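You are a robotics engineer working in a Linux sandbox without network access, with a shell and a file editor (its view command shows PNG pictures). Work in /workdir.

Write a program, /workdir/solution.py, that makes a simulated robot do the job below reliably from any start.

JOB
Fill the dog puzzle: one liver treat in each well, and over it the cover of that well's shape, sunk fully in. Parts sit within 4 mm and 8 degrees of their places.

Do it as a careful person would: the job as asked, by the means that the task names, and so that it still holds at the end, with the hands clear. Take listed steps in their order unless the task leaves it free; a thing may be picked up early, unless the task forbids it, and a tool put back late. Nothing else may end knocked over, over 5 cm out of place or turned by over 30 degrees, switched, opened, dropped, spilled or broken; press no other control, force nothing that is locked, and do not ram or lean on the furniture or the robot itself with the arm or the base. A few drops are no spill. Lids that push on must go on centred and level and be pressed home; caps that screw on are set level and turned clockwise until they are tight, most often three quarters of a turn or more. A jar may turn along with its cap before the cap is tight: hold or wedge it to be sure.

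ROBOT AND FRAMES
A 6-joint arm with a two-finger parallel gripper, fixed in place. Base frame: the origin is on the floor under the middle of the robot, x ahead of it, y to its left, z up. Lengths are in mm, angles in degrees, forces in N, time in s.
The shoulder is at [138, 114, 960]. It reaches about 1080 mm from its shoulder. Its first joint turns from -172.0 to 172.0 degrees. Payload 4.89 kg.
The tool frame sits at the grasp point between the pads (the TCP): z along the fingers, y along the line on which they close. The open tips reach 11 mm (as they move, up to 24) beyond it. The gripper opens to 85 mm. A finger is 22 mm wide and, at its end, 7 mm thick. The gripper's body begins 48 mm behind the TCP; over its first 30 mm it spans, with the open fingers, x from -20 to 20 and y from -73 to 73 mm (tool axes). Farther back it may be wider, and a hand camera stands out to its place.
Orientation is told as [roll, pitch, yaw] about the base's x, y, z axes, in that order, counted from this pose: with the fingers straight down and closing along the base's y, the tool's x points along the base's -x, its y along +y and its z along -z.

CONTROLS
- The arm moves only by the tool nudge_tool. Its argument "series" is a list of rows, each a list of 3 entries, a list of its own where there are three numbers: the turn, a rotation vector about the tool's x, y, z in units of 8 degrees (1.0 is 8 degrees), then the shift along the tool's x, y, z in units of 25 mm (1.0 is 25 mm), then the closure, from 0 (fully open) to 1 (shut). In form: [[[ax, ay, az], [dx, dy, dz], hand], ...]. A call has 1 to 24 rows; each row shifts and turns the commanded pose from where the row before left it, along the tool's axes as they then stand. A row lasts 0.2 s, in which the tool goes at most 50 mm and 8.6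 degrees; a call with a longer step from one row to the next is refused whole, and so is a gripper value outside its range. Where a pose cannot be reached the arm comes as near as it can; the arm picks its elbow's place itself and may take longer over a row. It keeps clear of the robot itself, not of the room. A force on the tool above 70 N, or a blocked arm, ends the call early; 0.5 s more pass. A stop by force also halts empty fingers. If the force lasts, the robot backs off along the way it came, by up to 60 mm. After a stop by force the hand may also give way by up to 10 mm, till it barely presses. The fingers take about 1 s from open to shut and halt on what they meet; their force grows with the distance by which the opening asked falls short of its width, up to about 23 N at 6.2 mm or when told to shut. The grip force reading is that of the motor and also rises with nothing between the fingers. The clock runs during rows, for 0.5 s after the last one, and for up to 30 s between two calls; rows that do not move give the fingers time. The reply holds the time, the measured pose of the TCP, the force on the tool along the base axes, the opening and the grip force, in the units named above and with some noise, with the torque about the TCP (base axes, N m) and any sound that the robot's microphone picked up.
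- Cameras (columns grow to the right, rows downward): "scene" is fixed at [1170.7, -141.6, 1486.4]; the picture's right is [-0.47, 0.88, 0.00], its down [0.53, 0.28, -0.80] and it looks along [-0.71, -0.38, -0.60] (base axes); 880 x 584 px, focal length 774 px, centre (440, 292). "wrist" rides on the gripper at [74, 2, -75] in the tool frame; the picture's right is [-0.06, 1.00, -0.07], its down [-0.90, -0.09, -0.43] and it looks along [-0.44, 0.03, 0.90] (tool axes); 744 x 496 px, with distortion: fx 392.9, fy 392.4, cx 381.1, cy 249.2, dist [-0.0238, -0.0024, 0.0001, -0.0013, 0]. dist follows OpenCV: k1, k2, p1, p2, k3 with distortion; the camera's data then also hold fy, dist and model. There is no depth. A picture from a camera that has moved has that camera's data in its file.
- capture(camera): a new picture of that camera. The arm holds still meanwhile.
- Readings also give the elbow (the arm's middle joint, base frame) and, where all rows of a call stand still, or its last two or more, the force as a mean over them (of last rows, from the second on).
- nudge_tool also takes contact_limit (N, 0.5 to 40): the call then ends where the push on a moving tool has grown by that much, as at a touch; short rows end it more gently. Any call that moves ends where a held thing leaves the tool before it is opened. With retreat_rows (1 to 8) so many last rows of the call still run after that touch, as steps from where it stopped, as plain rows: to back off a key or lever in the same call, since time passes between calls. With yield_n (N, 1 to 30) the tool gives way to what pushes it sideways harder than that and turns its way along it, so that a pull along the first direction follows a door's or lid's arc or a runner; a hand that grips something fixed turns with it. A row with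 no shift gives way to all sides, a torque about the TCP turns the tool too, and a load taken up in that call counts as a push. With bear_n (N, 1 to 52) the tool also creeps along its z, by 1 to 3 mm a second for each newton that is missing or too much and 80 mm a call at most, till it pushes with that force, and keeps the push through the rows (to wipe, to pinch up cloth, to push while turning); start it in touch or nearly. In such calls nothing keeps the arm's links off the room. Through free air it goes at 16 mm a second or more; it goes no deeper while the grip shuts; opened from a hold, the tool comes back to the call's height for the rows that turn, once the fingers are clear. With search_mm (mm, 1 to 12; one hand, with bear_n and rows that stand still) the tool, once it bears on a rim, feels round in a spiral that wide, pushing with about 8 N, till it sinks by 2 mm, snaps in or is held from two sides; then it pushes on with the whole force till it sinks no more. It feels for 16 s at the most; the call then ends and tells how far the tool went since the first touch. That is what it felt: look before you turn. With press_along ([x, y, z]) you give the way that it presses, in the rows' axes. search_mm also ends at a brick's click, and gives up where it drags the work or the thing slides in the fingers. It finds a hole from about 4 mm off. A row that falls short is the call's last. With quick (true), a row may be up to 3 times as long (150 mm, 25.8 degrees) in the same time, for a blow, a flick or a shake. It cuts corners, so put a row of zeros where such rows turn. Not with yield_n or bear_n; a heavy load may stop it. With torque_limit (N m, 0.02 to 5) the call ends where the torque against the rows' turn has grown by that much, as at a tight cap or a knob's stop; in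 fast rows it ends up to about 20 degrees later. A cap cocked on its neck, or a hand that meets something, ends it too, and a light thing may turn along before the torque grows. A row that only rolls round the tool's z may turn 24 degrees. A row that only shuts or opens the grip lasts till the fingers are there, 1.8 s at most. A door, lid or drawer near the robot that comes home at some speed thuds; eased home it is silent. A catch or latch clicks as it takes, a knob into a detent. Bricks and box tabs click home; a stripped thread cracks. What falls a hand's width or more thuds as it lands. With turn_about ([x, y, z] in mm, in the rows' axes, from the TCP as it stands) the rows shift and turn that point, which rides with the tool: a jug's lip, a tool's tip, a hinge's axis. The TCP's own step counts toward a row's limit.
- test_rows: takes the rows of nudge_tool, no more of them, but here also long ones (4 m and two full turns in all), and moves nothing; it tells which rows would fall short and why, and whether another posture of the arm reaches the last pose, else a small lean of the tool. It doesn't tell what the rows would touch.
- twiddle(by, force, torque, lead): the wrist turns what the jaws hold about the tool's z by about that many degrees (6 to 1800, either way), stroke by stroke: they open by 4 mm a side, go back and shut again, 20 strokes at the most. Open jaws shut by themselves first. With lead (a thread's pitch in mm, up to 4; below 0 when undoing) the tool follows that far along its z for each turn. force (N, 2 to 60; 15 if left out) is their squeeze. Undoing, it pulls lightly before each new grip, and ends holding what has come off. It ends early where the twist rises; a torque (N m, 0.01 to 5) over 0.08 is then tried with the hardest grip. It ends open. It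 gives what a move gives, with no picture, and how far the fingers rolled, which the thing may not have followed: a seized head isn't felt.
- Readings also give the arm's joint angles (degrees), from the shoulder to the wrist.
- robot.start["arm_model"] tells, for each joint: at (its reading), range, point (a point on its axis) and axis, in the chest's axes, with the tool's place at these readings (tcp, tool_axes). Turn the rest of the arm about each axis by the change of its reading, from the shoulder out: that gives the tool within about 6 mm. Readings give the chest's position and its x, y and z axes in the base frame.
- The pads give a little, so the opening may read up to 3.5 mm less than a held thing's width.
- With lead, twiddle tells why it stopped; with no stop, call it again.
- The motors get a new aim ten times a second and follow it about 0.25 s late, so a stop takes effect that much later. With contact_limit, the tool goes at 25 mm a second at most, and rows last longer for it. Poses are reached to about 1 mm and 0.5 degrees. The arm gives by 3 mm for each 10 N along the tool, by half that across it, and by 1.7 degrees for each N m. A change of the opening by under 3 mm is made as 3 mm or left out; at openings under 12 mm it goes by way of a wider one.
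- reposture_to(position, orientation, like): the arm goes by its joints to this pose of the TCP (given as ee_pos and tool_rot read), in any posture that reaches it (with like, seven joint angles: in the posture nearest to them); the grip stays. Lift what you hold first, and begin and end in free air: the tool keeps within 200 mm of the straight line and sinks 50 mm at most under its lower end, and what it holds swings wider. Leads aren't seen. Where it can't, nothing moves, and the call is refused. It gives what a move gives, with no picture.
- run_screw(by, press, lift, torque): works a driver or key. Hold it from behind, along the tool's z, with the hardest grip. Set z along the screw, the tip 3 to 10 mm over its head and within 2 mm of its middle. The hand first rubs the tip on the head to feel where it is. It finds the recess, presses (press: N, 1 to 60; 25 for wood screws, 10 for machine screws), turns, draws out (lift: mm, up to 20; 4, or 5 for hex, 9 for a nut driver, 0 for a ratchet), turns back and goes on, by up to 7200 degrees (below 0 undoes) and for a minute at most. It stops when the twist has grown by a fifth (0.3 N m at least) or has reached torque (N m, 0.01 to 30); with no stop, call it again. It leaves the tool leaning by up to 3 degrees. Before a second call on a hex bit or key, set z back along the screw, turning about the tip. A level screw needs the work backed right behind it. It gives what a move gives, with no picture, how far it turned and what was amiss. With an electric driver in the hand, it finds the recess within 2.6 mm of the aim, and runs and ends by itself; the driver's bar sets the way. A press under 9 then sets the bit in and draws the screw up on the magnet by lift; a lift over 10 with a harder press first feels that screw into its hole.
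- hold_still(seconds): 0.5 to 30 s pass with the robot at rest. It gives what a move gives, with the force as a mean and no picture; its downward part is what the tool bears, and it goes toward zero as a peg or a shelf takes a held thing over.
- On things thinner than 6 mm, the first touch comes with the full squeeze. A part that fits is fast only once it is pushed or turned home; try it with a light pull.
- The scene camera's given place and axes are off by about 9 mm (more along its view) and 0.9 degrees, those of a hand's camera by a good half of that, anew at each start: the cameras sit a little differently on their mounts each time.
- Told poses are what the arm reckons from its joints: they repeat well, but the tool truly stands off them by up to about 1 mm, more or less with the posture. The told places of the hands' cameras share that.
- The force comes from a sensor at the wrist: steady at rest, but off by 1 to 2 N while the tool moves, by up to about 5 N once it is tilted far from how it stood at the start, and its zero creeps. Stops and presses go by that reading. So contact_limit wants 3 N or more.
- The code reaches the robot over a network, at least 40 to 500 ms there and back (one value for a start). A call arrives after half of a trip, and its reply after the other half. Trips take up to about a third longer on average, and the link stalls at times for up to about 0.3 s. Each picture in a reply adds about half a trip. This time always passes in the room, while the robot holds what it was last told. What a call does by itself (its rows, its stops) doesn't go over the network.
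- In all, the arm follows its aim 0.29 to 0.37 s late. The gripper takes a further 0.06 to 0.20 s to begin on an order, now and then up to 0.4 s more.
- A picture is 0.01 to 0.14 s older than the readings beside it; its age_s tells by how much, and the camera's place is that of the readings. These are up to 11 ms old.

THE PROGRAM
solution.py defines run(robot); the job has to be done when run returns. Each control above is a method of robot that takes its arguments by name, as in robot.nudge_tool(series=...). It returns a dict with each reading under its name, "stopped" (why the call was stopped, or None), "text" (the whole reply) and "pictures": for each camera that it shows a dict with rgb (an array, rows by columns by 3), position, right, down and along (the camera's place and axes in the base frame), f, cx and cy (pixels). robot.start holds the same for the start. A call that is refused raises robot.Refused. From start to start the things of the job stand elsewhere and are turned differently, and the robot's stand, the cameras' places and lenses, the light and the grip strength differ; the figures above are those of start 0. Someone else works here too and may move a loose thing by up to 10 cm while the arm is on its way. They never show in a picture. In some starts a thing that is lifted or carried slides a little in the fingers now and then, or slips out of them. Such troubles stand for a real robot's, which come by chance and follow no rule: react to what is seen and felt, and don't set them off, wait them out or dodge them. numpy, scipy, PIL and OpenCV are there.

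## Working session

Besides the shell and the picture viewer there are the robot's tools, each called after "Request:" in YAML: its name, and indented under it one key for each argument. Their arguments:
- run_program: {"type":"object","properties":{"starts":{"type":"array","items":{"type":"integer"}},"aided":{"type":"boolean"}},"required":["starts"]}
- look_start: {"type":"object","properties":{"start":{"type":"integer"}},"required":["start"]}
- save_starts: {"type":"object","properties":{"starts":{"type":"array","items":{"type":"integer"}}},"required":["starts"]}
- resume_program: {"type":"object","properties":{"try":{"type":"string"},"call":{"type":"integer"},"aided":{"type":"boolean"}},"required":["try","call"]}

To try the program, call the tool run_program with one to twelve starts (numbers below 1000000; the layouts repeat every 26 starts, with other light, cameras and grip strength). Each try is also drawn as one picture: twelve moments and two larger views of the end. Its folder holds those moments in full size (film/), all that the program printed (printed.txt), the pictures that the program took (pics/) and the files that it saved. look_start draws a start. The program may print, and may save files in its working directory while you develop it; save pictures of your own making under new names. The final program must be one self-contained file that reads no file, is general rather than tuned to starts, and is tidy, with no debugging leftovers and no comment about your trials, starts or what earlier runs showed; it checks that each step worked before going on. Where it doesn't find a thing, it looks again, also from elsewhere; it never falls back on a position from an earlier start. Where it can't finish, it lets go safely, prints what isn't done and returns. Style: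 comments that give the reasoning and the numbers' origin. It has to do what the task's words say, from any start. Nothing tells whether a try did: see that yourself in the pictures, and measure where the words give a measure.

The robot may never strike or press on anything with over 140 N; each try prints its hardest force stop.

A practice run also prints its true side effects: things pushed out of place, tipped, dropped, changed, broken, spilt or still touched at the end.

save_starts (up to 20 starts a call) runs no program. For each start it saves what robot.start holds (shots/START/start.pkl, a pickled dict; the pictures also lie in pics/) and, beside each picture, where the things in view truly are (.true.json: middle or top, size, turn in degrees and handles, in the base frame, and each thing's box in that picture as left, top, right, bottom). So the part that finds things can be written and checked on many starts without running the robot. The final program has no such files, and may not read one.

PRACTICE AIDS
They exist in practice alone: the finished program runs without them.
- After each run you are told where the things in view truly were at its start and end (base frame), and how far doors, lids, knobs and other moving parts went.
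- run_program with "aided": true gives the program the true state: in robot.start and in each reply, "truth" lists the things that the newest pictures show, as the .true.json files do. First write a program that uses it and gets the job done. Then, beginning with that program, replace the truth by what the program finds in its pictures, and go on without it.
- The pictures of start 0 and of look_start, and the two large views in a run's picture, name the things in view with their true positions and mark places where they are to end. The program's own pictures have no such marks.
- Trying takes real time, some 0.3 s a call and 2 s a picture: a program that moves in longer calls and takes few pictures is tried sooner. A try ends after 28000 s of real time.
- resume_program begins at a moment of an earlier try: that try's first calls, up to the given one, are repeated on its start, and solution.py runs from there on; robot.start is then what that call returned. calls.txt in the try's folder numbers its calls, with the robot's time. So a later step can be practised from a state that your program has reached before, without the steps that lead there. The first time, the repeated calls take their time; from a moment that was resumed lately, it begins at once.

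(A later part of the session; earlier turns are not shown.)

```bash
cd /workdir && cat src/00_head.py src/60_plan.py
```

```text
"""Fill the dog puzzle: a liver treat in each well, then the matching cover over it."""
from collections import Counter, namedtuple
from functools import cached_property, lru_cache
from itertools import product

import cv2
import numpy as np
from scipy.spatial.transform import Rotation

UP = np.array([0.0, 0.0, 1.0])


def turn(vector):
    """Rotation matrix of a rotation vector in degrees."""
    return Rotation.from_rotvec(vector, degrees=True).as_matrix()


def turn_of(matrix):
    """Rotation vector, in degrees, of a rotation matrix."""
    return Rotation.from_matrix(matrix).as_rotvec(degrees=True)


def unit(v):
    return v / (np.linalg.norm(v, axis=-1, keepdims=True) + 1e-12)


def angle(a, b):
    return np.degrees(np.arccos(np.clip(np.sum(unit(a) * unit(b), axis=-1), -1, 1)))


def pose(position=(0, 0, 0), rotation=np.eye(3)):
    """A pose as a 4 x 4 matrix."""
    T = np.eye(4)
    T[:3, :3], T[:3, 3] = rotation, position
    return T


def yawed(degrees):
    return pose(rotation=turn(UP * degrees))


def shifted(T, by):
    return pose(by) @ T


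def inverse(T):
    return pose(-T[:3, :3].T @ T[:3, 3], T[:3, :3].T)


def apply(T, points):
    return points @ T[:3, :3].T + T[:3, 3]


def gap(A, B):
    """Distance and angle between two poses."""
    return (np.linalg.norm(A[:3, 3] - B[:3, 3]),
            np.linalg.norm(turn_of(A[:3, :3].T @ B[:3, :3])))



# ----------------------------------------------------------------------------------------------
# Planning. Choices are weighed by a cost in which one point is about one degree of lean.
# ----------------------------------------------------------------------------------------------
LIFT = 18.0         # the first stretch up from a grasp, which is gone straight
STANDOFF = 62.0     # from so far behind a grasp, the camera sees the part past the fingers
SPARE = 8.0         # by how much the fingers are wider than a part that they go over
RELEASE = 1.5       # the same when they let a treat go: so close, they guide it as it falls
REGRASP = 35.0      # the cost of setting a part down on the way and taking it anew
LEANS = (-75, -65, -55, *range(-48, 49, 6), 55, 65, 75)

# A way to take a part: the tool in the part's frame, and the width that the fingers have to go
# over; the part in the tool's frame once it is held, and its width between the pads then.
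Grip = namedtuple("Grip", "cost tool span held width")


def leaning(yaw, lean):
    """Tool axes, leaned about the closing line. Positive leans bring the camera side up."""
    return turn(yaw * UP) @ DOWN @ turn(lean * Y)


def lean_cost(lean):
    """With the camera side down, the camera sees less and comes near things."""
    return 0.5 * lean if lean > 0 else -0.8 * lean


def pads_at(yaw, lean, height, width, aside=0.0):
    """The tool's pose with the pads on the z axis and their lowest corner at the given height.
    The more they lean, the nearer that corner comes to the axis, to keep them across it."""
    side = -1 if lean >= 0 else 1
    corner = np.array([11 * side, 0, tip_reach(width)])
    offset = 11 * side * max(0, 1 - abs(lean) / 35) + aside
    return pose(leaning(yaw, 0) @ X * offset + height * UP, leaning(yaw, lean)) @ pose(-corner)


def treat_grips(scale):
    """By its top third, so that it can be let far down into the pit. Next to an edge also off its
    middle, or askew: the pads turn it square from 12 degrees, but not from 30."""
    for lean, yaw, aside, askew in product(LEANS, range(0, 360, 90), (0, 4, -4, 7, -7),
                                           (0, 12, -12, 36, -36, 45)):
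        span = GRIP * scale * abs(turn(askew * UP)[0]).sum()
        width, kept = (span, askew) if abs(askew) > 12 else (GRIP * scale, 0)
        tool = pads_at(yaw, lean, GRIP * scale - 5 - 6 * min(1, abs(lean) / 35), width, aside)
        yield Grip(lean_cost(lean) + abs(aside) ** 3 / 14 + 0.9 * abs(askew),
                   yawed(askew) @ tool, span, inverse(yawed(kept) @ tool), width)


def knob_grips(scale):
    """By the knob, down to just over the plate."""
    for lean, yaw in product(LEANS, range(0, 360, 10)):
        tool = pads_at(yaw, lean, PLATE * scale + 2.5, GRIP * scale)
        yield Grip(lean_cost(lean), tool, GRIP * scale, inverse(tool), GRIP * scale)


def plate_grips(kind, scale):
    """Across the plate, for turning over a cover that has fallen on its knob. The hand can lean
    by 60 degrees when it sets it down, and from another 65 the cover falls flat by itself."""
    rim = (RIM[kind].points - PLAY * RIM[kind].normals) * scale
    for yaw in range(0, 360, 5):
        along, across, _ = (rim @ leaning(yaw, 0)).T
        ends = [along[side * across > (side * across).max() - 0.5] for side in (1, -1)]
        low, high = max(end.min() for end in ends), min(end.max() for end in ends)
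        skew, width = max(0, low - high), np.ptp(across)
        if skew < width / 4:        # the pads bear nearly opposite each other
            middle = leaning(yaw, 0) @ [low + high, across.max() + across.min(), -PLATE * scale] / 2
            for lean, depth in product(range(0, 181, 6), (14, 8)):
                tool = pose(middle, leaning(yaw, lean)) @ pose((depth + skew / 2 - tip_reach(width)) * UP)
                cost = 60 + skew - depth + 0.3 * lean + 1.5 * np.clip(lean - 108, 0, 20)
                yield Grip(cost, tool, width + 2, inverse(tool), width)


@lru_cache(maxsize=None)
def grips(kind, scale):
    return list(treat_grips(scale) if kind == TREAT else [*knob_grips(scale), *plate_grips(kind, scale)])


def cheapest(options, further_cost):
    """The best of (cost, choice) pairs. The further cost is reckoned only while it can matter."""
    best = (np.inf, None)
    for cost, choice in sorted(options, key=lambda option: option[0]):
        if cost >= best[0]:
            break
        best = min(best, (cost + further_cost(choice), choice), key=lambda option: option[0])
    return best


class Planner:
    def __init__(self, arm, bench):
        self.arm, self.bench, self.kinematics = arm, bench, arm.kinematics
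        self.failed = []            # poses of the tool at which taking or setting down went wrong

    def body(self, T, opening, held=None):
        """Hand, wrist, forearm and what is held, at a pose of the tool: (points, radii)."""
        points, radii = hand_shape(round(opening))
        pieces, q = [(apply(T, points), radii)], self.kinematics.joints(T)
        if q is not None:
            pieces.append((self.kinematics.chain(q)[1], np.array([45.0, 62, 50, 62])))
        if held:
            pieces.append((apply(T, held.skin), np.zeros(len(held.skin))))
        return join(pieces)

    def strain(self, T):
        """The cost of a posture from which the tool can also rise a little."""
        both = [self.kinematics.joints(T)]
        if both[0] is not None:
            both.append(self.kinematics.joints(shifted(T, LIFT * UP)))
        if both[-1] is None:
            return np.inf
        return (0.6 * max(0, 26 - min(q[2] for q in both)) + max(0, abs(both[0][5]) - 166)
                + 0.3 * angle(T[:3, 2], -UP) + 0.015 * abs(both[0][5] - self.arm.joints[5]))

    def risk(self, T, opening):
        """The cost of coming near things. Poses are known to about a millimetre."""
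        points, radii = self.body(T, opening)
        clearance = (self.bench.distance(points) - radii).min()
        # The wrist (the large balls) is modelled only roughly, and so stays well up.
        if clearance < 0.8 or points[radii > 45, 2].min() < self.bench.table + 150:
            return np.inf
        return 2.5 * max(0, 5 - clearance) ** 2 + 1.5 * self.bench.trespass(points, radii)

    def shunned(self, T):
        return sum(40 * np.less(gap(T, other), (12, 25)).all() for other in self.failed)

    def above(self, T, opening, held=None):
        """The pose raised clear of everything, and drawn in as far as the reach asks."""
        points, radii = self.body(T, opening, held)
        T = shifted(T, UP * max(0, self.bench.ceiling - (points[:, 2] - radii).min()))
        for pull in range(0, 120, 3):
            drawn = shifted(T, -pull * self.kinematics.outward(T))
            if self.kinematics.joints(drawn) is not None:
                return drawn
        return T

    def delivery(self, held, width, well, near=None):
        """(cost, pose of the tool) for letting the held part go in that well."""
        seat, options = self.bench.seat(held.kind, well).pose, []
        # A cover that the camera sees nearly edge-on can't be measured in the fingers.
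        edge_on = 2 * max(0, angle(CAMERA - held.middle, held.pose[:3, 2]) - 55) * (held.kind != TREAT)
        for yaw in range(0, 360, PERIOD[held.kind]):
            T, drop = seat @ yawed(yaw) @ inverse(held.pose), 0
            if near is not None and gap(T, near)[1] > 40:
                continue
            if held.kind == TREAT:
                # The fingers don't fit into the pit, but mostly into the step above it. The
                # farther the treat falls, the more it bounces.
                drops = np.arange(6, 34, 0.5)
                tips = apply(T, hand_shape(round(width + RELEASE))[0])
                tips = tips[tips[:, 2] < tips[:, 2].min() + 12]
                room = self.bench.tray_distance(tips + drops[:, None, None] * UP).min(1)
                drop = drops[np.argmax(room > (1.1 if near is None else 0.4))] + 0.5
                T = shifted(T, drop * UP)
            change = 0 if near is None else gap(T, near)[1]
            options.append((self.strain(T) + 1.5 * max(0, drop - 11.5) + 0.2 * change + edge_on, T))
        return cheapest(options,
                        lambda T: self.risk(shifted(T, UP * 10 * (held.kind == TREAT)), width + SPARE))

    def free_spot(self):
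        """An empty place on the board, within easy reach."""
        bench = self.bench
        spots = level_grid(bench.on_tray(0, 0, TRAY_HEIGHT)[:3, 3], 300, 10).reshape(-1, 3)
        room = [-bench.off_board(spots) + 12, bench.tray_distance(spots + 3 * UP) - 5]
        room += [part.distance(spots + 3 * UP) for part in bench.loose]
        far = np.linalg.norm((spots - self.kinematics.base)[:, :2], axis=1)
        return spots[np.argmax(np.minimum(np.min(room, axis=0), 55) - 0.15 * np.maximum(far - 830, 0)
                               - 0.01 * np.linalg.norm(spots - self.arm.pose[:3, 3], axis=1))]

    def parking(self, held):
        """The tool's pose for setting the held part down, as level as may be; or None."""
        if self.bench.board is None:
            return None
        options, skin, spot = [], held.skin, self.free_spot()
        for lean in np.arange(-30, 70, 3):
            R = leaning(0, lean)
            tilt = angle(R @ held.pose[:3, 2], UP)
            foot = (R @ held.middle) * [1, 1, 0] + (skin @ R[2]).min() * UP
            options += [(1.5 * tilt, (yaw, pose(-foot, R))) for yaw in range(0, 360, 20)]

        def tool(choice):
            return pose(spot) @ yawed(choice[0]) @ choice[1]

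        def further_cost(choice):
            T = tool(choice)
            cost = self.strain(T) + self.shunned(T)
            return cost if cost == np.inf else cost + self.risk(shifted(T, 2 * UP), self.arm.opening + SPARE)

        choice = cheapest(options, further_cost)[1]
        return choice and tool(choice)

    def grasp(self, part, well):
        """The best grip for taking the part to that well, or None."""
        onward = {}

        def further_cost(grip):
            T, key = part.pose @ grip.tool, grip.held.tobytes()
            cost = self.strain(T) if T[2, 2] < -0.3 else np.inf
            if cost < np.inf:
                cost += self.risk(T, grip.span + SPARE)
            if cost == np.inf:
                return cost
            if key not in onward:
                onward[key] = self.delivery(Part(part.kind, grip.held, part.scale), grip.width, well)[0]
            return (cost + min(onward[key], REGRASP) + self.shunned(T)
                    + 1.5 * self.bench.trespass(*self.body(T @ pose(-STANDOFF * UP), grip.span)))

        return cheapest([(grip.cost, grip) for grip in grips(part.kind, part.scale)], further_cost)[1]

    def viewpoint(self, mount, target, distance, radius, sight, held, like=None, roll=None):
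        """A pose from which the camera sees a ball round the target: as far as may be along the
        given line of sight, and with the hand turned like a given pose or to a given roll."""
        ray = mount.ray(np.degrees(np.arcsin(radius / distance)))
        tilts = [np.eye(3)] + [turn(lean * axis) for lean in (10, 20, 32, 45, 58) for axis in ring(8)]
        upright = [leaning(yaw, 0) for yaw in range(0, 360, 15)]
        if like is not None:
            upright.append(like[:3, :3])
        options = []
        for R, stretch in product((tilt @ R for tilt in tilts for R in upright), (1, 1.2, 1.5, 2.5)):
            T = pose(target - R @ (mount.true[:3, 3] + ray * distance * stretch), R)
            q = self.kinematics.joints(T)
            if q is not None:
                cost = (angle(R @ ray, sight) + 60 * (stretch - 1) + 0.3 * max(0, 26 - q[2])
                        + 0.05 * abs(q - self.arm.joints).max())
                cost += 0 if like is None else 0.6 * gap(T, like)[1]
                cost += 0 if roll is None else 0.5 * abs(q[5] - roll)
                options.append((cost, T))

        def further_cost(T):
            points, radii = self.body(T, self.arm.opening, held)
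            if (points[:, 2] - radii).min() < self.bench.ceiling:
                return np.inf
            return 2 * self.bench.trespass(points, radii)

        return cheapest(options, further_cost)[1]

    def route(self, goal, held=None):
        """A way between two raised poses. It follows the joints, so it stays within their ranges,
        and it bulges upward and inward as far as is needed to stay high and in the yard."""
        first, last = self.arm.joints, self.kinematics.joints(goal)
        if last is None:
            raise Setback("a pose is out of reach")

        def bulged(lift, pull):
            def route(share):
                T = self.kinematics.chain(first + share * (last - first))[0]
                bulge = np.sin(np.pi / 2 * min(1, 3 * share, 3 - 3 * share))
                return shifted(T, bulge * (lift * UP - pull * self.kinematics.outward(T)))
            return route

        def fault(route):
            measures = []
            for T in map(route, np.linspace(0, 1, 25)):
                points, radii = self.body(T, self.arm.opening, held)
                measures.append((3 * max(0, self.bench.ceiling - 3 - (points[:, 2] - radii).min()),
                                 self.bench.trespass(points, radii),
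                                 100 * (self.kinematics.joints(T) is None)))
            allowed = np.linspace(measures[0], measures[-1], len(measures))
            return 20 * np.maximum(measures - allowed, 0).max(0).sum()

        return cheapest([(lift + 0.5 * pull, bulged(lift, pull))
                         for lift in (0, 15, 35, 70, 120) for pull in (0, 25, 60, 120, 200)], fault)[1]
```

```bash
cd /workdir && cat src/70_job.py
```

```text
# ----------------------------------------------------------------------------------------------
# The job.
# ----------------------------------------------------------------------------------------------
TABLE_HEIGHT = 760.0    # of a usual table: only a level on which to flatten the first pictures
SQUEEZE = 2.3           # mm by which a treat is gripped: 4 to 5 N, below the 7 N that dent food
SUNK = 3.5              # mm; after a touch the hand backs off by up to 2.5, and the rim is at 7.8
TRIES = 14              # for each part


class Job:
    def __init__(self, robot):
        self.robot, self.arm = robot, Arm(robot)
        self.home = self.arm.pose
        self.mount = Mount(self.home, robot.start["pictures"]["wrist"])
        self.bench = Bench(self.arm.kinematics.base)
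        self.plan = Planner(self.arm, self.bench)
        self.calibrated = False
        self.surveyed = False       # cleared whenever something is not where it was thought to be
        self.held = None            # the part in the fingers, posed in the tool frame
        self.width = None           # its width between the pads
        self.origin = None          # the tool's pose when it took that part

    # ---- Moving and looking

    def rise(self, at_least=0.0):
        """Straight up, and then also inward if the reach asks for it."""
        start = self.arm.aim
        top = self.plan.above(shifted(start, at_least * UP), self.arm.opening, self.held)
        height = top[2, 3] - start[2, 3]
        if height > 4:
            straight = min(LIFT / height, 0.7)
            self.arm.glide(lambda share: between(shifted(start, share * height * UP),
                                                 shifted(top, (share - 1) * height * UP),
                                                 max(0, share - straight) / (1 - straight)))

    def travel(self, goal):
        self.rise()
        if self.bench.trespass(*self.plan.body(goal, self.arm.opening)) > 15: note("out", self.bench.trespass(*self.plan.body(goal, self.arm.opening)), goal)  #D
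        self.arm.glide(self.plan.route(goal, self.held))

    def look(self):
        view = View(self.robot.capture(camera="wrist")["pictures"]["wrist"], self.mount,
                    self.arm.opening)
        if self.held:
            self.follow_held(view)
            view.blank(apply(view.tool, self.held.skin))
        return view

    def look_at(self, target, distance, radius, sight=-UP, **turned):
        """A picture that shows the target and about radius mm round it."""
        goal = self.plan.viewpoint(self.mount, target, distance, radius, sight, self.held, **turned)
        if goal is None:
            raise Setback("there is nowhere to look from")
        self.travel(goal)
        return self.look()

    def sight(self, left, outward):
        """A line of sight that slants by these slopes, as seen from the robot."""
        away = self.arm.kinematics.outward(self.bench.tray)
        return left * np.cross(UP, away) + outward * away - UP

    # ---- Finding the tray

    def tray_leads(self):
        """Places where the tray may be: by the scene camera, and failing that all along the reach."""
        level = TABLE_HEIGHT + BOARD + TRAY_HEIGHT
        scene = View(self.robot.capture(camera="scene")["pictures"]["scene"])
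        middle = toward(apply(scene.camera, 1000 * UP)[None], scene.camera[:3, 3], level)[0]
        base = self.arm.kinematics.base * [1, 1, 0] + level * UP
        ahead = 750 * unit(middle - base)
        return ([T[:3, 3] for _, T, _ in spot_tray(scene, middle, 600, 2)]
                + [base + turn(pan * UP) @ ahead for pan in (0, 25, -25, 50, -50)])

    def find_tray(self):
        """Find and measure the tray, which also serves to calibrate the hand camera."""
        bench = self.bench
        self.mount.true = self.mount.told
        for lead in self.tray_leads():
            bench.tray = pose(lead)
            view = self.look_at(lead, 440, 170, roll=0)
            for _, T, scale in spot_tray(view, lead, 250, 1):
                bench.tray, bench.scale = calibrate([view], T, scale, (8, 6, 4, 3, 2))
            note("spot", agreement([view], tray_edges, bench.tray, bench.scale), bench.tray, self.arm.pose)  #D
            if agreement([view], tray_edges, bench.tray, bench.scale) > FOUND:
                break
            self.mount.true = self.mount.told
        else:
            raise Setback("the puzzle was not found")
        bench.claim_tray()
        views = [view] + [self.look_at(bench.tray[:3, 3], 280, 100, self.sight(*slant), roll=roll)
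                          for roll, slant in ((-75, (0.35, 0)), (-150, (0, 0)), (0, (0, 0.45)),
                                              (75, (-0.35, 0)), (150, (0, -0.1)))]
        T = align_mount(views, bench.tray, bench.scale)
        bench.tray, bench.scale = calibrate(views, T, bench.scale, (10, 8, 6, 4, 3, 2, 2, 2))
        note("tray", bench.tray, bench.scale, [agreement([v], tray_edges, bench.tray, bench.scale) for v in views], inverse(self.mount.told) @ self.mount.true)  #D
        keep("cal", mount=vars(self.mount).copy(), tray=bench.tray, scale=bench.scale)  #D
        if min(agreement([view], tray_edges, bench.tray, bench.scale) for view in views) < FOUND:
            raise Setback("the views of the puzzle don't agree")
        self.calibrated = True

    def follow_tray(self, views):
        """Refit the tray, so that the arm's small errors at this place drop out."""
        bench = self.bench
        T = refine(views, bench.tray_edges, bench.tray, bench.scale, LEVEL)
        note("track", agreement(views[-1:], bench.tray_edges, T, bench.scale, least=0.05), inverse(bench.tray) @ T)  #D
        if agreement(views[-1:], bench.tray_edges, T, bench.scale, least=0.05) > FOUND:
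            bench.tray = T
            return
        self.surveyed = False
        views = [self.look_at(bench.tray[:3, 3], 420, 170, self.sight(left, 0)) for left in (0.2, -0.2)]
        guesses = [bench.on_tray(x, y) @ yawed(yaw)
                   for x, y, yaw in product((-75, 0, 75), (-75, 0, 75), range(-45, 46, 3))]
        fits = [refine(views, bench.tray_edges, T, bench.scale, LEVEL, reaches=(8, 6, 4, 3, 2, 1))
                for T in slide(views, bench.tray_edges, guesses, bench.scale, 42, keep=4, step=3.5)]
        match, T = max(((agreement(views, bench.tray_edges, T, bench.scale), T) for T in fits),
                       key=lambda fit: fit[0])
        note("refind", match, inverse(bench.tray) @ T)  #D
        if match > FOUND:
            bench.tray = T
            bench.claim_tray()
        raise Setback("the puzzle is not where it was")

    # ---- Finding the parts

    def survey(self, wide):
        """Take stock of the loose parts round the tray, and if asked also farther out."""
        bench = self.bench
        self.arm.grip(WIDE)         # out of the middle of the picture
        spots = [(-210, 110), (-210, -120), (0, -160), (210, -120), (210, 110), (0, 100)]
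        views = [self.look_at(bench.on_tray(x, y, TRAY_HEIGHT)[:3, 3], 360, 150) for x, y in spots]
        self.follow_tray(views)
        bench.board = find_board(views, bench) or bench.board
        if wide:
            views += [self.look_at(bench.on_tray(x, y, TRAY_HEIGHT)[:3, 3], 360, 150)
                      for x, y in ring(8)[:, :2] * [400, 290]]
        bench.loose = [part for part in find_parts(views, bench)
                       if part.kind != TREAT or not bench.well_of(part)]
        if self.origin is None:     # where a part falls to later on, there need not be room
            for part in bench.loose:
                if part.match > SURE:
                    bench.claim_part(part)
        note("survey", wide, bench.board, *[(p.kind[:3], p.match, truth(p.kind, p.pose, p.scale)[5:]) for p in bench.loose])  #D
        keep("survey", count=len(views), tray=bench.tray, board=bench.board, covered=set(bench.covered))  #D
        self.surveyed = True

    def look_into(self, well, like=None):
        """Look straight into a well, and note whether it holds a treat."""
        bench = self.bench
        view = self.look_at(bench.on_tray(*WELLS[well])[:3, 3], 185, 33, like=like)
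        self.follow_tray([view])
        bench.filled.discard(well)
        if treat_contrast(view, bench.seat(TREAT, well)) > TREAT_SHOWS:
            bench.filled.add(well)
        note("pit", well, treat_contrast(view, bench.seat(TREAT, well)), truth(TREAT, bench.seat(TREAT, well).pose, bench.scale))  #D
        keep("pit", well=well, tray=bench.tray, filled=well in bench.filled)  #D
        return view

    def setbacks_at(self, part):
        return sum(np.linalg.norm((apply(T, 20 * UP) - part.middle)[:2]) < 16 for T in self.plan.failed)

    def examine(self, part, views):
        """The part's pose by close-up pictures; one more is taken if they leave a doubt."""
        bench, kind = self.bench, part.kind
        eye, point = views[-1].camera[:3, 3], part.middle
        usual = stances(kind, eye, point, bench) + [part.pose]
        fit = locate(kind, views, usual, bench)
        doubtful = fit.match < SURE or (len(views) == 1 and self.setbacks_at(part))
        if doubtful and tint_of(views[-1:], part) > TINTED:
            views.append(self.look_at(point, 200, 50, self.sight(0.45 * (-1) ** len(views), 0.2)))
            fit = locate(kind, views, usual, bench, radius=15)
            odd = locate(kind, views, odd_stances(kind, eye, point, bench), bench, radius=18, step=2)
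            note("odd", fit.match, odd.match, odd.pose)  #D
            fit = odd if odd.match > fit.match + 0.05 else fit
        newest = agreement(views[-1:], edges_of(kind), fit.pose, fit.scale)
        note("part", kind, fit.match, newest, tint_of(views[-1:], fit), fit.pose, truth(kind, fit.pose, fit.scale))  #D
        keep("part", kind=kind, count=len(views), pose=fit.pose, before=part.pose)  #D
        if min(fit.match, newest + 0.08) < FOUND or tint_of(views[-1:], fit) < TINTED:
            self.surveyed &= part.match < SURE
            raise Setback(f"the {kind} is not where it seemed to be")
        return fit

    def follow_held(self, view):
        """See how the part sits in the fingers."""
        before, fit = self.held, locate_held(view, self.held)
        shift, swing = gap(pose(fit.middle, fit.pose[:3, :3]), pose(before.middle, before.pose[:3, :3]))
        note("held", fit.match, fit.middle - before.middle, turn_of(fit.pose[:3, :3] @ before.pose[:3, :3].T), truth(fit.kind, view.tool @ fit.pose, fit.scale), angle((view.tool @ fit.pose)[:3, 2], UP), self.arm.opening)  #D
        keep("held", kind=fit.kind, before=before.pose, after=fit.pose)  #D
        # Too little shows of a treat to measure more than a small shift; it is better taken anew.
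        if fit.kind == TREAT and (fit.match < FOUND or shift > 3 or swing > 10):
            raise Setback("the treat has slid in the fingers")
        # A pale cover fades against the tray; then what was seen before counts for more.
        if fit.match > min(SURE, max(0.85 * before.match, MAYBE + 0.05)):
            self.held = fit

    # ---- Taking and leaving

    def choose(self, kind):
        """The likeliest such part; of the treats first any on the tray, last those hard to get at."""
        bench = self.bench
        if not (self.surveyed and any(part.kind == kind for part in bench.loose)):
            self.survey(wide=self.surveyed)
            treats = sum(part.kind == TREAT and part.match > SURE for part in bench.loose)
            if kind == TREAT and treats + len(bench.filled) < len(WELLS):
                for well in WELLS:      # one may have fallen into a pit
                    if well not in bench.filled:
                        self.look_into(well)

        def merit(part):
            if kind != TREAT:
                return part.match - 0.002 * bench.trespass(part.middle)
            room = bench.fixed_distance(part.middle + 24 * ring(12)).min() > 0
            bonus = (part.match > SURE) * (0.2 + 0.2 * room + 0.5 * bench.over_tray(part.middle))
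            return part.match + bonus - 0.4 * self.setbacks_at(part)

        return max((part for part in bench.loose if part.kind == kind), key=merit, default=None)

    def pick(self, part, well):
        """Look at the part from close by and lift it. If it can't be got at, it is returned."""
        bench, arm, plan = self.bench, self.arm, self.plan
        self.rise()
        if abs(arm.opening - GRIP * bench.scale - SPARE) > 3:
            arm.grip(GRIP * bench.scale + SPARE)
        bench.loose.remove(part)
        grip = plan.grasp(part, well)
        views = [self.look_at(part.middle, 190, 45, like=grip and part.pose @ grip.tool)]
        while True:
            part = self.examine(part, views)
            if len(views) > 1 and bench.well_of(part):
                (bench.filled if part.kind == TREAT else bench.covered).add(bench.well_of(part))
                raise Setback(f"the {part.kind} already lies in a well")
            grip = plan.grasp(part, well)
            if grip is None and len(views) == 1:
                views.append(self.look_at(part.middle, 200, 50, self.sight(0.45, 0.2)))
                continue
            if grip is None or len(views) > 6:
                plan.failed.append(pose(part.middle))
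                bench.loose.append(part)
                return part
            goal = part.pose @ grip.tool
            top = plan.above(goal @ pose(-STANDOFF * UP), grip.span)
            if len(views) > 1 and np.less(gap(arm.aim, top), (25, 20)).all():
                break
            self.travel(top)
            views.append(self.look())
        note("grip", grip.cost, grip.width, goal, plan.kinematics.joints(goal), plan.risk(goal, grip.span + SPARE))  #D
        try:
            self.close_on(part, grip)
        except Setback:
            plan.failed.append(goal)
            bench.loose.append(part)
            self.surveyed = False
            raise
        self.held = Part(part.kind, grip.held, part.scale, match=0)
        self.width, self.origin = grip.width, goal
        self.rise()
        return None

    def make_room(self, part, well):
        """Set the part's nearest neighbour aside, if it is near enough to be in the fingers' way."""
        others = [other for other in self.bench.loose if other is not part and other.match > FOUND]
        other = min(others, key=lambda other: other.distance(part.skin).min(), default=None)
        if other and other.distance(part.skin).min() < 35:
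            if self.pick(other, well if other.kind == TREAT else other.kind) is None:
                self.park()

    def close_on(self, part, grip):
        """The fingers come along their own length, so they pass only where there is room for them."""
        arm, goal = self.arm, part.pose @ grip.tool
        if abs(arm.opening - grip.span - SPARE) > 2:
            arm.grip(grip.span + SPARE)
        if arm.lower(goal, -LIFT * goal[:3, 2]) and gap(arm.pose, goal)[0] > 2:
            raise Setback(f"the fingers met something above the {part.kind}")
        note("at", arm.pose[:3, 3] - goal[:3, 3], turn_of(arm.pose[:3, :3] @ goal[:3, :3].T))  #D
        # A treat is closed on in steps, lest one that lies otherwise than thought be crushed.
        steps = (grip.span + 2.5, grip.width - SQUEEZE, grip.width - SQUEEZE - 3.2)
        for opening in steps if part.kind == TREAT else [0]:
            arm.grip(opening)
            note("shut", arm.opening - grip.width, arm.reading["gripper_force"], arm.reading["ft_force"])  #D
            if arm.gripping:
                break
        if not (arm.gripping and 0.7 * grip.width < arm.opening < 1.08 * grip.width):
            arm.grip(max(arm.opening, grip.span) + SPARE)
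            raise Setback(f"the fingers missed the {part.kind}")

    def let_go(self, spare):
        self.arm.grip(self.width + spare)
        note("open", self.arm.opening - self.width, self.arm.reading["gripper_force"])  #D
        if self.arm.opening < self.width + spare / 2:
            self.arm.grip(self.width + spare + 3)
        self.held = None
        self.rise(at_least=60)

    def park(self):
        """Set the held part down on a free spot of the board, or else where it came from."""
        arm, held = self.arm, self.held
        goal = self.plan.parking(held)
        goal = self.origin if goal is None else goal
        note("park", goal)  #D
        try:
            self.travel(self.plan.above(goal, arm.opening, held))
            # A cover is lowered till it touches; a treat is spared that push.
            arm.lower(shifted(goal, UP * (0.5 if held.kind == TREAT else -4)), LIFT * UP)
        except Setback:
            self.plan.failed.append(goal)
            raise
        part = Part(held.kind, arm.pose @ held.pose, held.scale)
        self.bench.loose.append(part)
        self.surveyed &= angle(part.pose[:3, 2], UP) < 20       # else it tips over to somewhere
        self.let_go(SPARE)

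    # ---- Filling a well

    def hover(self, well):
        """Bring the held part over the well; returns the tool's pose for letting it go."""
        cost, goal = self.plan.delivery(self.held, self.width, well)
        note("deliver", well, cost, goal)  #D
        if cost > REGRASP + 5:
            raise Setback("the well can't be reached with this grip")
        views = [self.look_into(well, like=goal)]
        if (well in self.bench.filled) == (self.held.kind == TREAT):
            self.surveyed = False
            raise Setback("the well is not as it was left")
        self.travel(self.plan.above(goal, self.arm.opening, self.held))
        self.follow_tray([self.look()] + views)
        goal = self.plan.delivery(self.held, self.width, well, near=goal)[1]
        if goal is None:
            raise Setback("the well can't be reached with this grip")
        return goal

    def drop_treat(self, well):
        bench, arm = self.bench, self.arm
        goal = self.hover(well)
        if arm.lower(goal, 16 * UP) and gap(arm.pose, goal)[0] > 2:
            if (arm.pose @ self.held.pose)[2, 3] > bench.on_tray(0, 0, RECESS + 1)[2, 3]:
                raise Setback("the treat met something above its pit")
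        note("drop", inverse(bench.seat(TREAT, well).pose) @ arm.pose @ self.held.pose)  #D
        self.let_go(RELEASE)
        self.look()  #D
        self.look_into(well, like=arm.aim)
        note("result", truth(TREAT, bench.seat(TREAT, well).pose, bench.scale))  #D
        keep("after", well=well, tray=bench.tray, kind=TREAT)  #D
        if well not in bench.filled:
            self.surveyed = False
            raise Setback("the treat is not in its pit")

    def sink_cover(self, well):
        """Lower the cover till it rests on the step, and bear on it if it catches. If it stays
        up, aim anew; the second time it is also rubbed round till it sinks."""
        bench, arm = self.bench, self.arm
        for aids in ([{}], [{}, {"search_mm": 3}]):
            goal = self.hover(well)
            arm.lower(shifted(goal, -5 * UP), 16 * UP, force=5)
            note("sink", inverse(bench.seat(well, well).pose) @ arm.pose @ self.held.pose, arm.reading["ft_force"])  #D
            for aid in aids:
                if arm.pose[2, 3] - goal[2, 3] > SUNK:
                    arm.press(**aid)
                    note("pressed", aid, inverse(bench.seat(well, well).pose) @ arm.pose @ self.held.pose, arm.reading["ft_force"])  #D
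            if arm.pose[2, 3] - goal[2, 3] < SUNK:
                break
        else:
            raise Setback("the cover caught on the rim")
        bench.covered.add(well)
        self.let_go(SPARE)
        keep("after", well=well, tray=bench.tray, kind=well)  #D
        self.check_covers([well], [self.look()])

    def check_covers(self, wells, views):
        """See that these covers are sunk in; where in doubt, by two close looks from the sides."""
        bench = self.bench

        def cover_in(well, views):
            seat = bench.seat(well, well).pose
            fit = locate(well, views, [seat, shifted(seat, RECESS * UP)], bench, radius=6)
            note("check", well, len(views), fit.match, inverse(seat) @ fit.pose, truth(well, seat, bench.scale))  #D
            return fit.match > FOUND and bench.well_of(fit)

        for well in wells:
            if not cover_in(well, views):
                close = [self.look_at(bench.on_tray(*WELLS[well])[:3, 3], 210, 60, self.sight(left, 0.1))
                         for left in (0.5, -0.5)]
                self.follow_tray(close)
                if not cover_in(well, close):
                    bench.covered.discard(well)
                    self.surveyed = False
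                    raise Setback(f"the {well} cover is not sunk in")

    # ---- The whole

    def recover(self):
        """From any state to an empty hand above the work."""
        if self.held and not self.arm.gripping:
            self.held, self.surveyed = None, False
            self.rise(at_least=60)      # what fell may lie higher than anything did before
        self.rise()
        if self.held:
            self.park()

    def undone(self):
        """The open steps in the leaflet's order: all the treats, then the covers."""
        return ([(TREAT, well) for well in WELLS if well not in self.bench.filled]
                + [(well, well) for well in WELLS if well not in self.bench.covered])

    def step(self, kind, well):
        part = self.choose(kind)
        if (kind, well) not in self.undone():
            return
        if part is None:
            raise Setback(f"no {kind} was found")
        stuck = self.pick(part, well)
        if stuck:
            self.make_room(stuck, well)
            raise Setback(f"the {kind} could not be got at")
        if kind == TREAT:
            self.drop_treat(well)
        else:
            self.sink_cover(well)

    def work(self):
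        """Do the first open step, again and again; a last look decides whether all is done."""
        bench, tries = self.bench, Counter()
        while tries["puzzle"] < 4 and tries["last look"] < 4:
            steps = [(kind, well) for kind, well in self.undone()
                     if tries[kind, well] < TRIES and (kind == TREAT or well in bench.filled)]
            steps.sort(key=lambda step: tries[step] // (TRIES // 2))    # what is stubborn can wait
            step = "puzzle" if not self.calibrated else steps[0] if steps else "last look"
            tries[step] += 1
            try:
                if step == "puzzle":
                    self.find_tray()
                    continue
                self.recover()
                if steps:
                    self.step(*step)
                    continue
                views = [self.look_at(bench.tray[:3, 3], 290, 110, self.sight(left, 0.1))
                         for left in (0.4, -0.4)]
                self.follow_tray(views)
                self.check_covers(sorted(bench.covered), views)
                return
            except Setback as setback:
                print(f"Setback: {setback}.")
                note("SETBACK", str(setback), self.arm.opening)  #D

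    def withdraw(self):
        for _ in range(3):
            try:
                self.recover()
                self.travel(self.home)
                return
            except Setback as setback:
                print(f"Setback: {setback}.")


def run(robot):
    job = Job(robot)
    job.work()
    job.withdraw()
    for kind, well in job.undone():
        print(f"Not done: the {'treat' if kind == TREAT else 'cover'} of the {well} well.")
    if not job.undone():
        print("Done: each well holds a treat and is closed by its cover.")
```

```bash
cd /workdir && cat src/50_arm.py src/30_bench.py; cat dev/lib.py | head -60; tail -12 runs/017_start9/log.txt | cut -c1-250
```

```text
# ----------------------------------------------------------------------------------------------
# The arm.
# ----------------------------------------------------------------------------------------------
DOWN = np.diag([-1.0, 1.0, -1.0])   # the tool's axes at roll, pitch and yaw zero
X, Y = np.eye(3)[:2]
WIDE = 85.0
CAMERA = np.array([86, 0, -90])     # the middle of the hand camera's body, in the tool frame


class Setback(Exception):
    """A step did not work out; the hand is made safe and the step is tried anew."""


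class Kinematics:
    """The arm's joints in closed form, elbow up: much of the work lies at the end of its reach,
    so that thousands of poses have to be weighed."""

    def __init__(self, start):
        model = start["arm_model"]
        point, axis = np.array(model["point"]), np.array(model["axis"])
        side = axis[1]
        self.base = point[0] + start["chest position"]
        self.upper = np.linalg.norm(np.cross(point[3] - point[1], side))
        self.fore = np.linalg.norm(np.cross(point[4] - point[3], side))
        self.offset = (point[5] - point[0]) @ side
        self.wrist = abs((point[6] - point[5]) @ axis[5])
        self.hand = (np.array(model["tcp"]) - point[5]) @ axis[6]
        # Keep off the stops, the straight elbow and the straight wrist.
        self.limits = np.delete(model["range"], 2, axis=0) + [3, -3]
        self.limits[2, 0], self.limits[4] = 9, (25, 155)

    def joints(self, T):
        """The six joint angles for a pose of the tool, or None if it is out of reach."""
        x, y, z = T[:3, :3].T
        p = T[:3, 3] - self.hand * z - self.base
        radius = np.hypot(p[0], p[1])
        if radius < 2 * self.offset:
            return None
        pan = np.arctan2(p[1], p[0]) - np.arcsin(self.offset / radius)
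        out = np.array([np.cos(pan), np.sin(pan), 0])
        pitch = np.arctan2(z @ out, -z[2])
        link = out * np.cos(pitch) + UP * np.sin(pitch)
        a, h = (p - self.wrist * link) @ out, p[2] - self.wrist * link[2]
        c = (a * a + h * h - self.upper ** 2 - self.fore ** 2) / (2 * self.upper * self.fore)
        if abs(c) > 1:
            return None
        elbow = np.arccos(c)
        lift = np.arctan2(a, h) - np.arctan2(self.fore * np.sin(elbow), self.upper + self.fore * c)
        q = np.degrees([pan, lift, elbow, lift + elbow + pitch,
                        np.arccos(np.clip(z[1] * out[0] - z[0] * out[1], -1, 1)),
                        np.arctan2(link @ y, -link @ x)])
        return q if np.all((q >= self.limits[:, 0]) & (q <= self.limits[:, 1])) else None

    def chain(self, q):
        """The tool's pose at these joint angles, and points along the forearm and the wrist."""
        pan, lift, elbow, wrist, swing, roll = np.radians(q)
        out = np.array([np.cos(pan), np.sin(pan), 0])
        side = np.array([-out[1], out[0], 0])
        pitch = wrist - lift - elbow
        link = out * np.cos(pitch) + UP * np.sin(pitch)
        z = side * np.cos(swing) + (out * np.sin(pitch) - UP * np.cos(pitch)) * np.sin(swing)
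        x = -link * np.cos(roll) - np.cross(z, link) * np.sin(roll)
        forearm = self.fore * (out * np.sin(lift + elbow) + UP * np.cos(lift + elbow))
        first = self.base + self.upper * (out * np.sin(lift) + UP * np.cos(lift)) + forearm
        second = first + self.offset * side
        tool = pose(second + self.wrist * link + self.hand * z, np.column_stack([x, np.cross(z, x), z]))
        return tool, np.array([first - forearm / 3, first, (first + second) / 2, second])

    def outward(self, T):
        return unit((T[:3, 3] - self.base) * [1, 1, 0])


@lru_cache(maxsize=None)
def hand_shape(opening):
    """The hand in the tool frame, as points on the fingers and balls for the rest: (points, radii)."""
    inner, tip = opening / 2, tip_reach(opening)
    knuckle = max(63 + opening / 10, inner + 32)
    back = np.array([(11, inner, tip), (11, inner + 7.5, tip), (12, inner + 17, tip - 20),
                     (14, inner + 26, tip - 40), (20, inner + 28, tip - 46),
                     (14, knuckle, tip - 58), (14, knuckle, tip - 70)])
    back = np.vstack([np.linspace(a, b, 4) for a, b in zip(back, back[1:])])
    fingers = np.vstack([back * [x, y, 1] for x in np.linspace(-1, 1, 5) for y in (1, -1)])
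    # The gripper's body, the force sensor and the last joint; the plug box; the camera.
    balls = np.array([(0, 0, -88, 44), (0, 0, -135, 44), (0, 0, -185, 44), (0, 0, -245, 55),
                      (-42, 0, -86, 30), (*CAMERA, 26)])
    return np.vstack([fingers, balls[:, :3]]), np.r_[np.zeros(len(fingers)), balls[:, 3]]


def between(A, B, share):
    return pose(A[:3, 3] + share * (B[:3, 3] - A[:3, 3]),
                turn(share * turn_of(B[:3, :3] @ A[:3, :3].T)) @ A[:3, :3])


def paced(route):
    """Poses along route(0 to 1), a row apart, that speed up and slow down over three rows."""
    shares = np.linspace(0, 1, 41)
    poses = [route(share) for share in shares]
    # A row may go 50 mm and 8.6 degrees; the rest is left for the route's bends.
    effort = np.cumsum([0] + [max(np.divide(gap(a, b), (42, 7.2))) for a, b in zip(poses, poses[1:])])
    count = int(effort[-1]) + 4
    speed = np.minimum(1, np.minimum(np.arange(1, count + 1), np.arange(count, 0, -1)) / 4)
    return [route(share)
            for share in np.interp(np.cumsum(speed) / speed.sum() * effort[-1], effort, shares)]


class Arm:
    def __init__(self, robot):
        self.robot, self.reading = robot, robot.start
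        self.kinematics = Kinematics(robot.start)
        self.aim = self.pose            # rows count from the commanded pose, which isn't told
        self.closure = 0.0

    @property
    def pose(self):
        rotation = Rotation.from_euler("xyz", self.reading["tool_rot"], degrees=True).as_matrix()
        return pose(self.reading["ee_pos"], rotation @ DOWN)

    @property
    def joints(self):
        return np.delete(self.reading["joint angles"], 2)

    @property
    def opening(self):
        return self.reading["opening"]

    @property
    def gripping(self):
        """Empty fingers come to within a millimetre of the opening asked, and then bear no force."""
        short = self.opening - WIDE * (1 - self.closure)
        return self.opening > 8 and (short > 1.2 or self.reading["gripper_force"] > 1.2)

    def follow(self, path, **options):
        """Go through the poses, one a row. Returns why that was cut short, or None."""
        for first in range(0, len(path), 24):
            rows = []
            for T in path[first:first + 24]:
                step, self.aim = inverse(self.aim) @ T, T
                rows.append([(turn_of(step[:3, :3]) / 8).tolist(), (step[:3, 3] / 25).tolist(),
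                             self.closure])
            try:
                self.reading = self.robot.nudge_tool(series=rows, **options)
            except self.robot.Refused as refusal:
                self.aim = self.pose
                raise Setback(f"a move was refused ({refusal})")
            if self.reading["stopped"] or "bear_n" in options:
                self.aim = self.pose
                return self.reading["stopped"]
        # The joints stick by some 0.5 mm, at random: only a lasting difference is taken over.
        self.aim = between(self.aim, self.pose, 0.25 if gap(self.aim, self.pose)[0] < 4 else 1)
        return None

    def glide(self, route):
        stopped = self.follow(paced(route))
        if stopped:
            raise Setback(stopped.split(";")[0])

    def move(self, goal):
        start = self.aim
        self.glide(lambda share: between(start, goal, share))

    def lower(self, goal, last, force=4.0):
        """Go to the goal, but stop at a touch; returns whether there was one. From goal + last it
        goes straight, at 10 mm/s: a stop comes 0.3 s late, and so the push stays under 10 N."""
        start, above = self.aim, shifted(goal, last)
        count, slow = int(max(np.divide(gap(start, above), (5, 4)))) + 1, int(np.linalg.norm(last) / 2)
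        path = [between(start, above, (k + 1) / count) for k in range(count)]
        path += [between(above, goal, (k + 1) / slow) for k in range(slow)]
        stopped = self.follow(path, contact_limit=force)
        if stopped and "force" not in stopped:
            raise Setback(stopped.split(";")[0])
        return bool(stopped)

    def press(self, **options):
        """Bear down with 6 N, which the grip on a knob holds even if one edge takes it all."""
        self.follow([self.aim] * 8, bear_n=6, press_along=(-self.aim[2, :3]).tolist(), **options)

    def grip(self, opening):
        self.closure = float(np.clip(1 - opening / WIDE, 0, 1))
        self.follow([self.aim])


# ----------------------------------------------------------------------------------------------
# The bench: what is known to lie where, and how much room that leaves.
# ----------------------------------------------------------------------------------------------
COMPASS = ring(36)
TALL = 380.0        # above the table, what bottles and jars come up to
# Agreement of a fit: chance edges give about 0.3, a thing in plain view 0.6 to 0.9.
MAYBE, FOUND, SURE = 0.3, 0.42, 0.52


def slab(outline_distance, z, bottom, top):
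    """Signed distance from a flat shape that reaches from bottom to top."""
    d, h = outline_distance, np.maximum(bottom - z, z - top)
    return np.hypot(np.maximum(d, 0), np.maximum(h, 0)) + np.minimum(np.maximum(d, h), 0)


class Part:
    """A treat or a cover, with how well the pictures bear out its pose (0 to 1)."""

    def __init__(self, kind, T, scale, match=1.0):
        self.kind, self.pose, self.scale, self.match = kind, T, scale, match

    @property
    def middle(self):
        return apply(self.pose, CUBE / 2 * self.scale * UP)

    @cached_property
    def skin(self):
        """Points on its surface."""
        if self.kind == TREAT:
            points = (np.mgrid[-1:2, -1:2, 0:3].reshape(3, -1).T) * CUBE / 2
        else:
            rim = (RIM[self.kind].points - PLAY * RIM[self.kind].normals)[::3]
            points = np.vstack([rim, rim + PLATE * UP, KNOB_RADIUS * ring(8) + KNOB_TOP * UP])
        return apply(self.pose, points * self.scale)

    def distance(self, points):
        p = apply(inverse(self.pose), points) / self.scale
        x, y, z = np.moveaxis(p, -1, 0)
        if self.kind == TREAT:
            return self.scale * slab(rounded_box(x, y, CUBE / 2, CUBE / 2, CUBE_ROUNDING), z, 0, CUBE)
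        return self.scale * np.minimum(slab(RIM[self.kind].distance(p) + PLAY, z, 0, PLATE),
                                       slab(np.hypot(x, y) - KNOB_RADIUS, z, 0, KNOB_TOP))


class Bench:
    def __init__(self, base):
        self.tray, self.scale = None, 1.0
        self.board = None               # pose and half sizes, once seen
        self.loose = []                 # parts that lie about
        self.filled, self.covered = set(), set()
        # Strange things, some of them glass, stand round the work and can't be mapped. So the
        # hand keeps to a convex yard round the robot's stand, the tray and the parts.
        self.yard = COMPASS @ base + 400

    @property
    def board_top(self):
        return self.tray[2, 3] - TRAY_HEIGHT * self.scale

    @property
    def table(self):
        return self.board_top - BOARD

    @property
    def ceiling(self):
        """The height at which the hand and what it carries pass over everything in the yard."""
        return max([self.tray[2, 3] + 4] + [part.skin[:, 2].max() for part in self.parts]) + 16

    @property
    def parts(self):
        return ([part for part in self.loose if part.match > FOUND]
                + [self.seat(name, name) for name in self.covered])

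    def on_tray(self, x, y, depth=0.0):
        return self.tray @ pose(np.array([x, y, -depth]) * self.scale)

    def seat(self, kind, well):
        """The part as it is to lie in that well."""
        return Part(kind, self.on_tray(*WELLS[well], PIT_FLOOR if kind == TREAT else RECESS),
                    self.scale)

    def well_of(self, part):
        """The well in which the part lies as it should, or None. A cover caught on the rim is
        tilted by 9 degrees or 4 mm high at least; a treat on top of another is 16 mm high."""
        aside, high, tilt = (6, 8, 30) if part.kind == TREAT else (3.5, 2.5, 5)
        for well in WELLS if part.kind == TREAT else [part.kind]:
            off = inverse(self.seat(part.kind, well).pose) @ part.pose
            if np.hypot(*off[:2, 3]) < aside and abs(off[2, 3]) < high and angle(off[:3, 2], UP) < tilt:
                return well
        return None

    def doubt(self, part):
        """What speaks against a fit that floats or sinks in: one picture tells heights poorly."""
        if self.board is None:
            return 0.0
        return np.clip(0.015 * (abs(self.fixed_distance(part.skin).min()) - 2), 0, 0.1)

    def over_tray(self, point):
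        return TRAY.distance(apply(inverse(self.tray), point) / self.scale) < 10

    def tray_edges(self, eye):
        return tray_edges(eye, self.covered)

    def tray_distance(self, points):
        p = apply(inverse(self.tray), points) / self.scale
        z = p[..., 2]
        distance = slab(rounded_box(p[..., 0], p[..., 1], *TRAY_HALF, 16), z, -TRAY_HEIGHT, 0)
        for name, middle in WELLS.items():
            q = p[..., :2] - middle
            hollow = np.minimum(slab(RIM[name].distance(q), z, -RECESS, 1e3),
                                slab(PIT.distance(q), z, -PIT_FLOOR, 1e3))
            distance = np.maximum(distance, -hollow)
        return distance * self.scale

    def off_board(self, points):
        """Signed distance from the board's outline."""
        T, half = self.board
        p = apply(inverse(T), points)
        return rounded_box(p[..., 0], p[..., 1], *half, 10)

    def fixed_distance(self, points):
        z = points[..., 2]
        board = slab(self.off_board(points), z, self.table, self.board_top) if self.board else np.inf
        return np.minimum(np.minimum(z - self.table, board), self.tray_distance(points))

    def distance(self, points):
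        """Distance from the nearest thing on the bench."""
        return np.min([self.fixed_distance(points)] + [p.distance(points) for p in self.parts], axis=0)

    def claim_tray(self):
        outline = apply(self.tray, TRAY.points * self.scale)
        self.yard = np.maximum(self.yard, (outline @ COMPASS.T).max(0) + 30)

    def claim_part(self, part):
        self.yard = np.maximum(self.yard, COMPASS @ part.middle + 45)

    def trespass(self, points, radii=0.0):
        """How far the points, or balls round them, stick out of the yard."""
        beyond = (points @ COMPASS.T - self.yard).max(-1)
        return max(0.0, (np.minimum(beyond, self.table + TALL - points[..., 2]) + radii).max())
import os,glob,pickle,json,time,sys
os.environ['OMP_NUM_THREADS']='1';os.environ['OPENBLAS_NUM_THREADS']='1'
for f in sorted(glob.glob('/workdir/src/[0-8]*.py')): exec(compile(open(f).read(),f,'exec'))
exec(open('/workdir/src/90_debug.py').read()); fmt=_fmt
def told_pose(r): return pose(r['ee_pos'],Rotation.from_euler('xyz',r['tool_rot'],degrees=True).as_matrix()@DOWN)
np.set_printoptions(suppress=True,linewidth=200,precision=2)
def yaw_of(T): return np.degrees(np.arctan2(T[1,0],T[0,0]))
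def wrap(a,p=360): return (a+p/2)%p-p/2
def draw(pic,view,items,centre=None,half=100,out=400):
    im=np.ascontiguousarray(np.clip(pic['rgb'][...,::-1]*1.4,0,255).astype(np.uint8))
    if centre is None: k=1;o=np.zeros(2)
    else:
        k=out/(2*half);o=view.project(centre)-half
        im=cv2.warpAffine(im,np.array([[k,0,-k*o[0]],[0,k,-k*o[1]]]),(out,out),flags=cv2.INTER_CUBIC)
    for e,T,s in items:
        _,uv,_=view.outline(e,T,s)
        for p,ok in zip((uv-o)*k,view.shows(uv)): cv2.circle(im,tuple(np.rint(p*8).astype(int).tolist()),8,(255,255,0) if ok else (0,0,255),-1,cv2.LINE_AA,3)
    return im
def load(s,run='005',verbose=False):
    d=pickle.load(open(f'/workdir/shots/{s}/start.pkl','rb'))
    L=[l for l in pickle.load(open(f'/workdir/runs/{run}_start{s}/log.pkl','rb')) if 'wrist' in l['pictures']]
    m=Mount(inverse(told_pose(d))@camera_pose(d['pictures']['wrist']))
    t=json.load(open(f'/workdir/shots/{s}/pics/000_scene.true.json'))['things']
    c=np.array(t[0]['centre']); c[2]=805
    v=View(L[0]['pictures']['wrist'],m)
    mt,T,sc=spot_tray(v,c,200,1)[0]
    V=[v]; T,sc=calibrate(V,T,sc,(8,6,4,3,2)); ag=[]
    for l in L:
        if l['tag']=='p':
            v=View(l['pictures']['wrist'],m); V.append(v)
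            T,sc=calibrate(V,T,sc,(16,16,12,8,8,5,3) if len(V)<5 else (8,5,3))
    T,sc=calibrate(V,T,sc,(3,2,2,2))
    if verbose: print(s,round(mt,2),(T[:3,3]-[*t[0]['centre'][:2],t[0]['foot_top_z'][1]]),round(wrap(yaw_of(T)-t[0]['yaw']),2),round(sc*240-t[0]['size'][0],2),np.array([agreement([v],tray_edges,T,sc) for v in V]),(inverse(m.told)@m.true)[:3,3],turn_of((inverse(m.told)@m.true)[:3,:3]))
    return d,L,m,T,sc,t
def loadrun(name):
    K=pickle.load(open(f'/workdir/runs/{name}/keep.pkl','rb')); c=[k for k in K if k['tag']=='cal'][-1]
    m=Mount.__new__(Mount); m.__dict__.update(c.get('mount',c)); P={k['n']:k for k in K if k['tag']=='pic'}
    def get(n):
        p=dict(P[n]['pic']); p['rgb']=cv2.imdecode(p['rgb'],-1); return p,View(p,m,P[n]['opening'])
    b=Bench(np.array([60,0,960.])); b.tray=c['tray']; b.scale=c['scale']
    return K,b,get
def sheet(ims,n,name='a'):
    ims=ims+[ims[0]*0]*(-len(ims)%n); cv2.imwrite(f'/workdir/pics/{name}.png',np.vstack([np.hstack(ims[i:i+n]) for i in range(0,len(ims),n)]))
    ~~~~~~~~~^^^^^^^
  File "solution.py", line 1713, in step
    self.sink_cover(well)
    ~~~~~~~~~~~~~~~^^^^^^
  File "solution.py", line 1648, in sink_cover
    goal = self.hover(well)
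  File "solution.py", line 1805, in _bad_hover
    if well not in _done and self.held.kind != TREAT:
                             ^^^^^^^^^^^^^^
AttributeError: 'NoneType' object has no attribute 'kind'

  75 c32 p15 END 88.58 18.18
```

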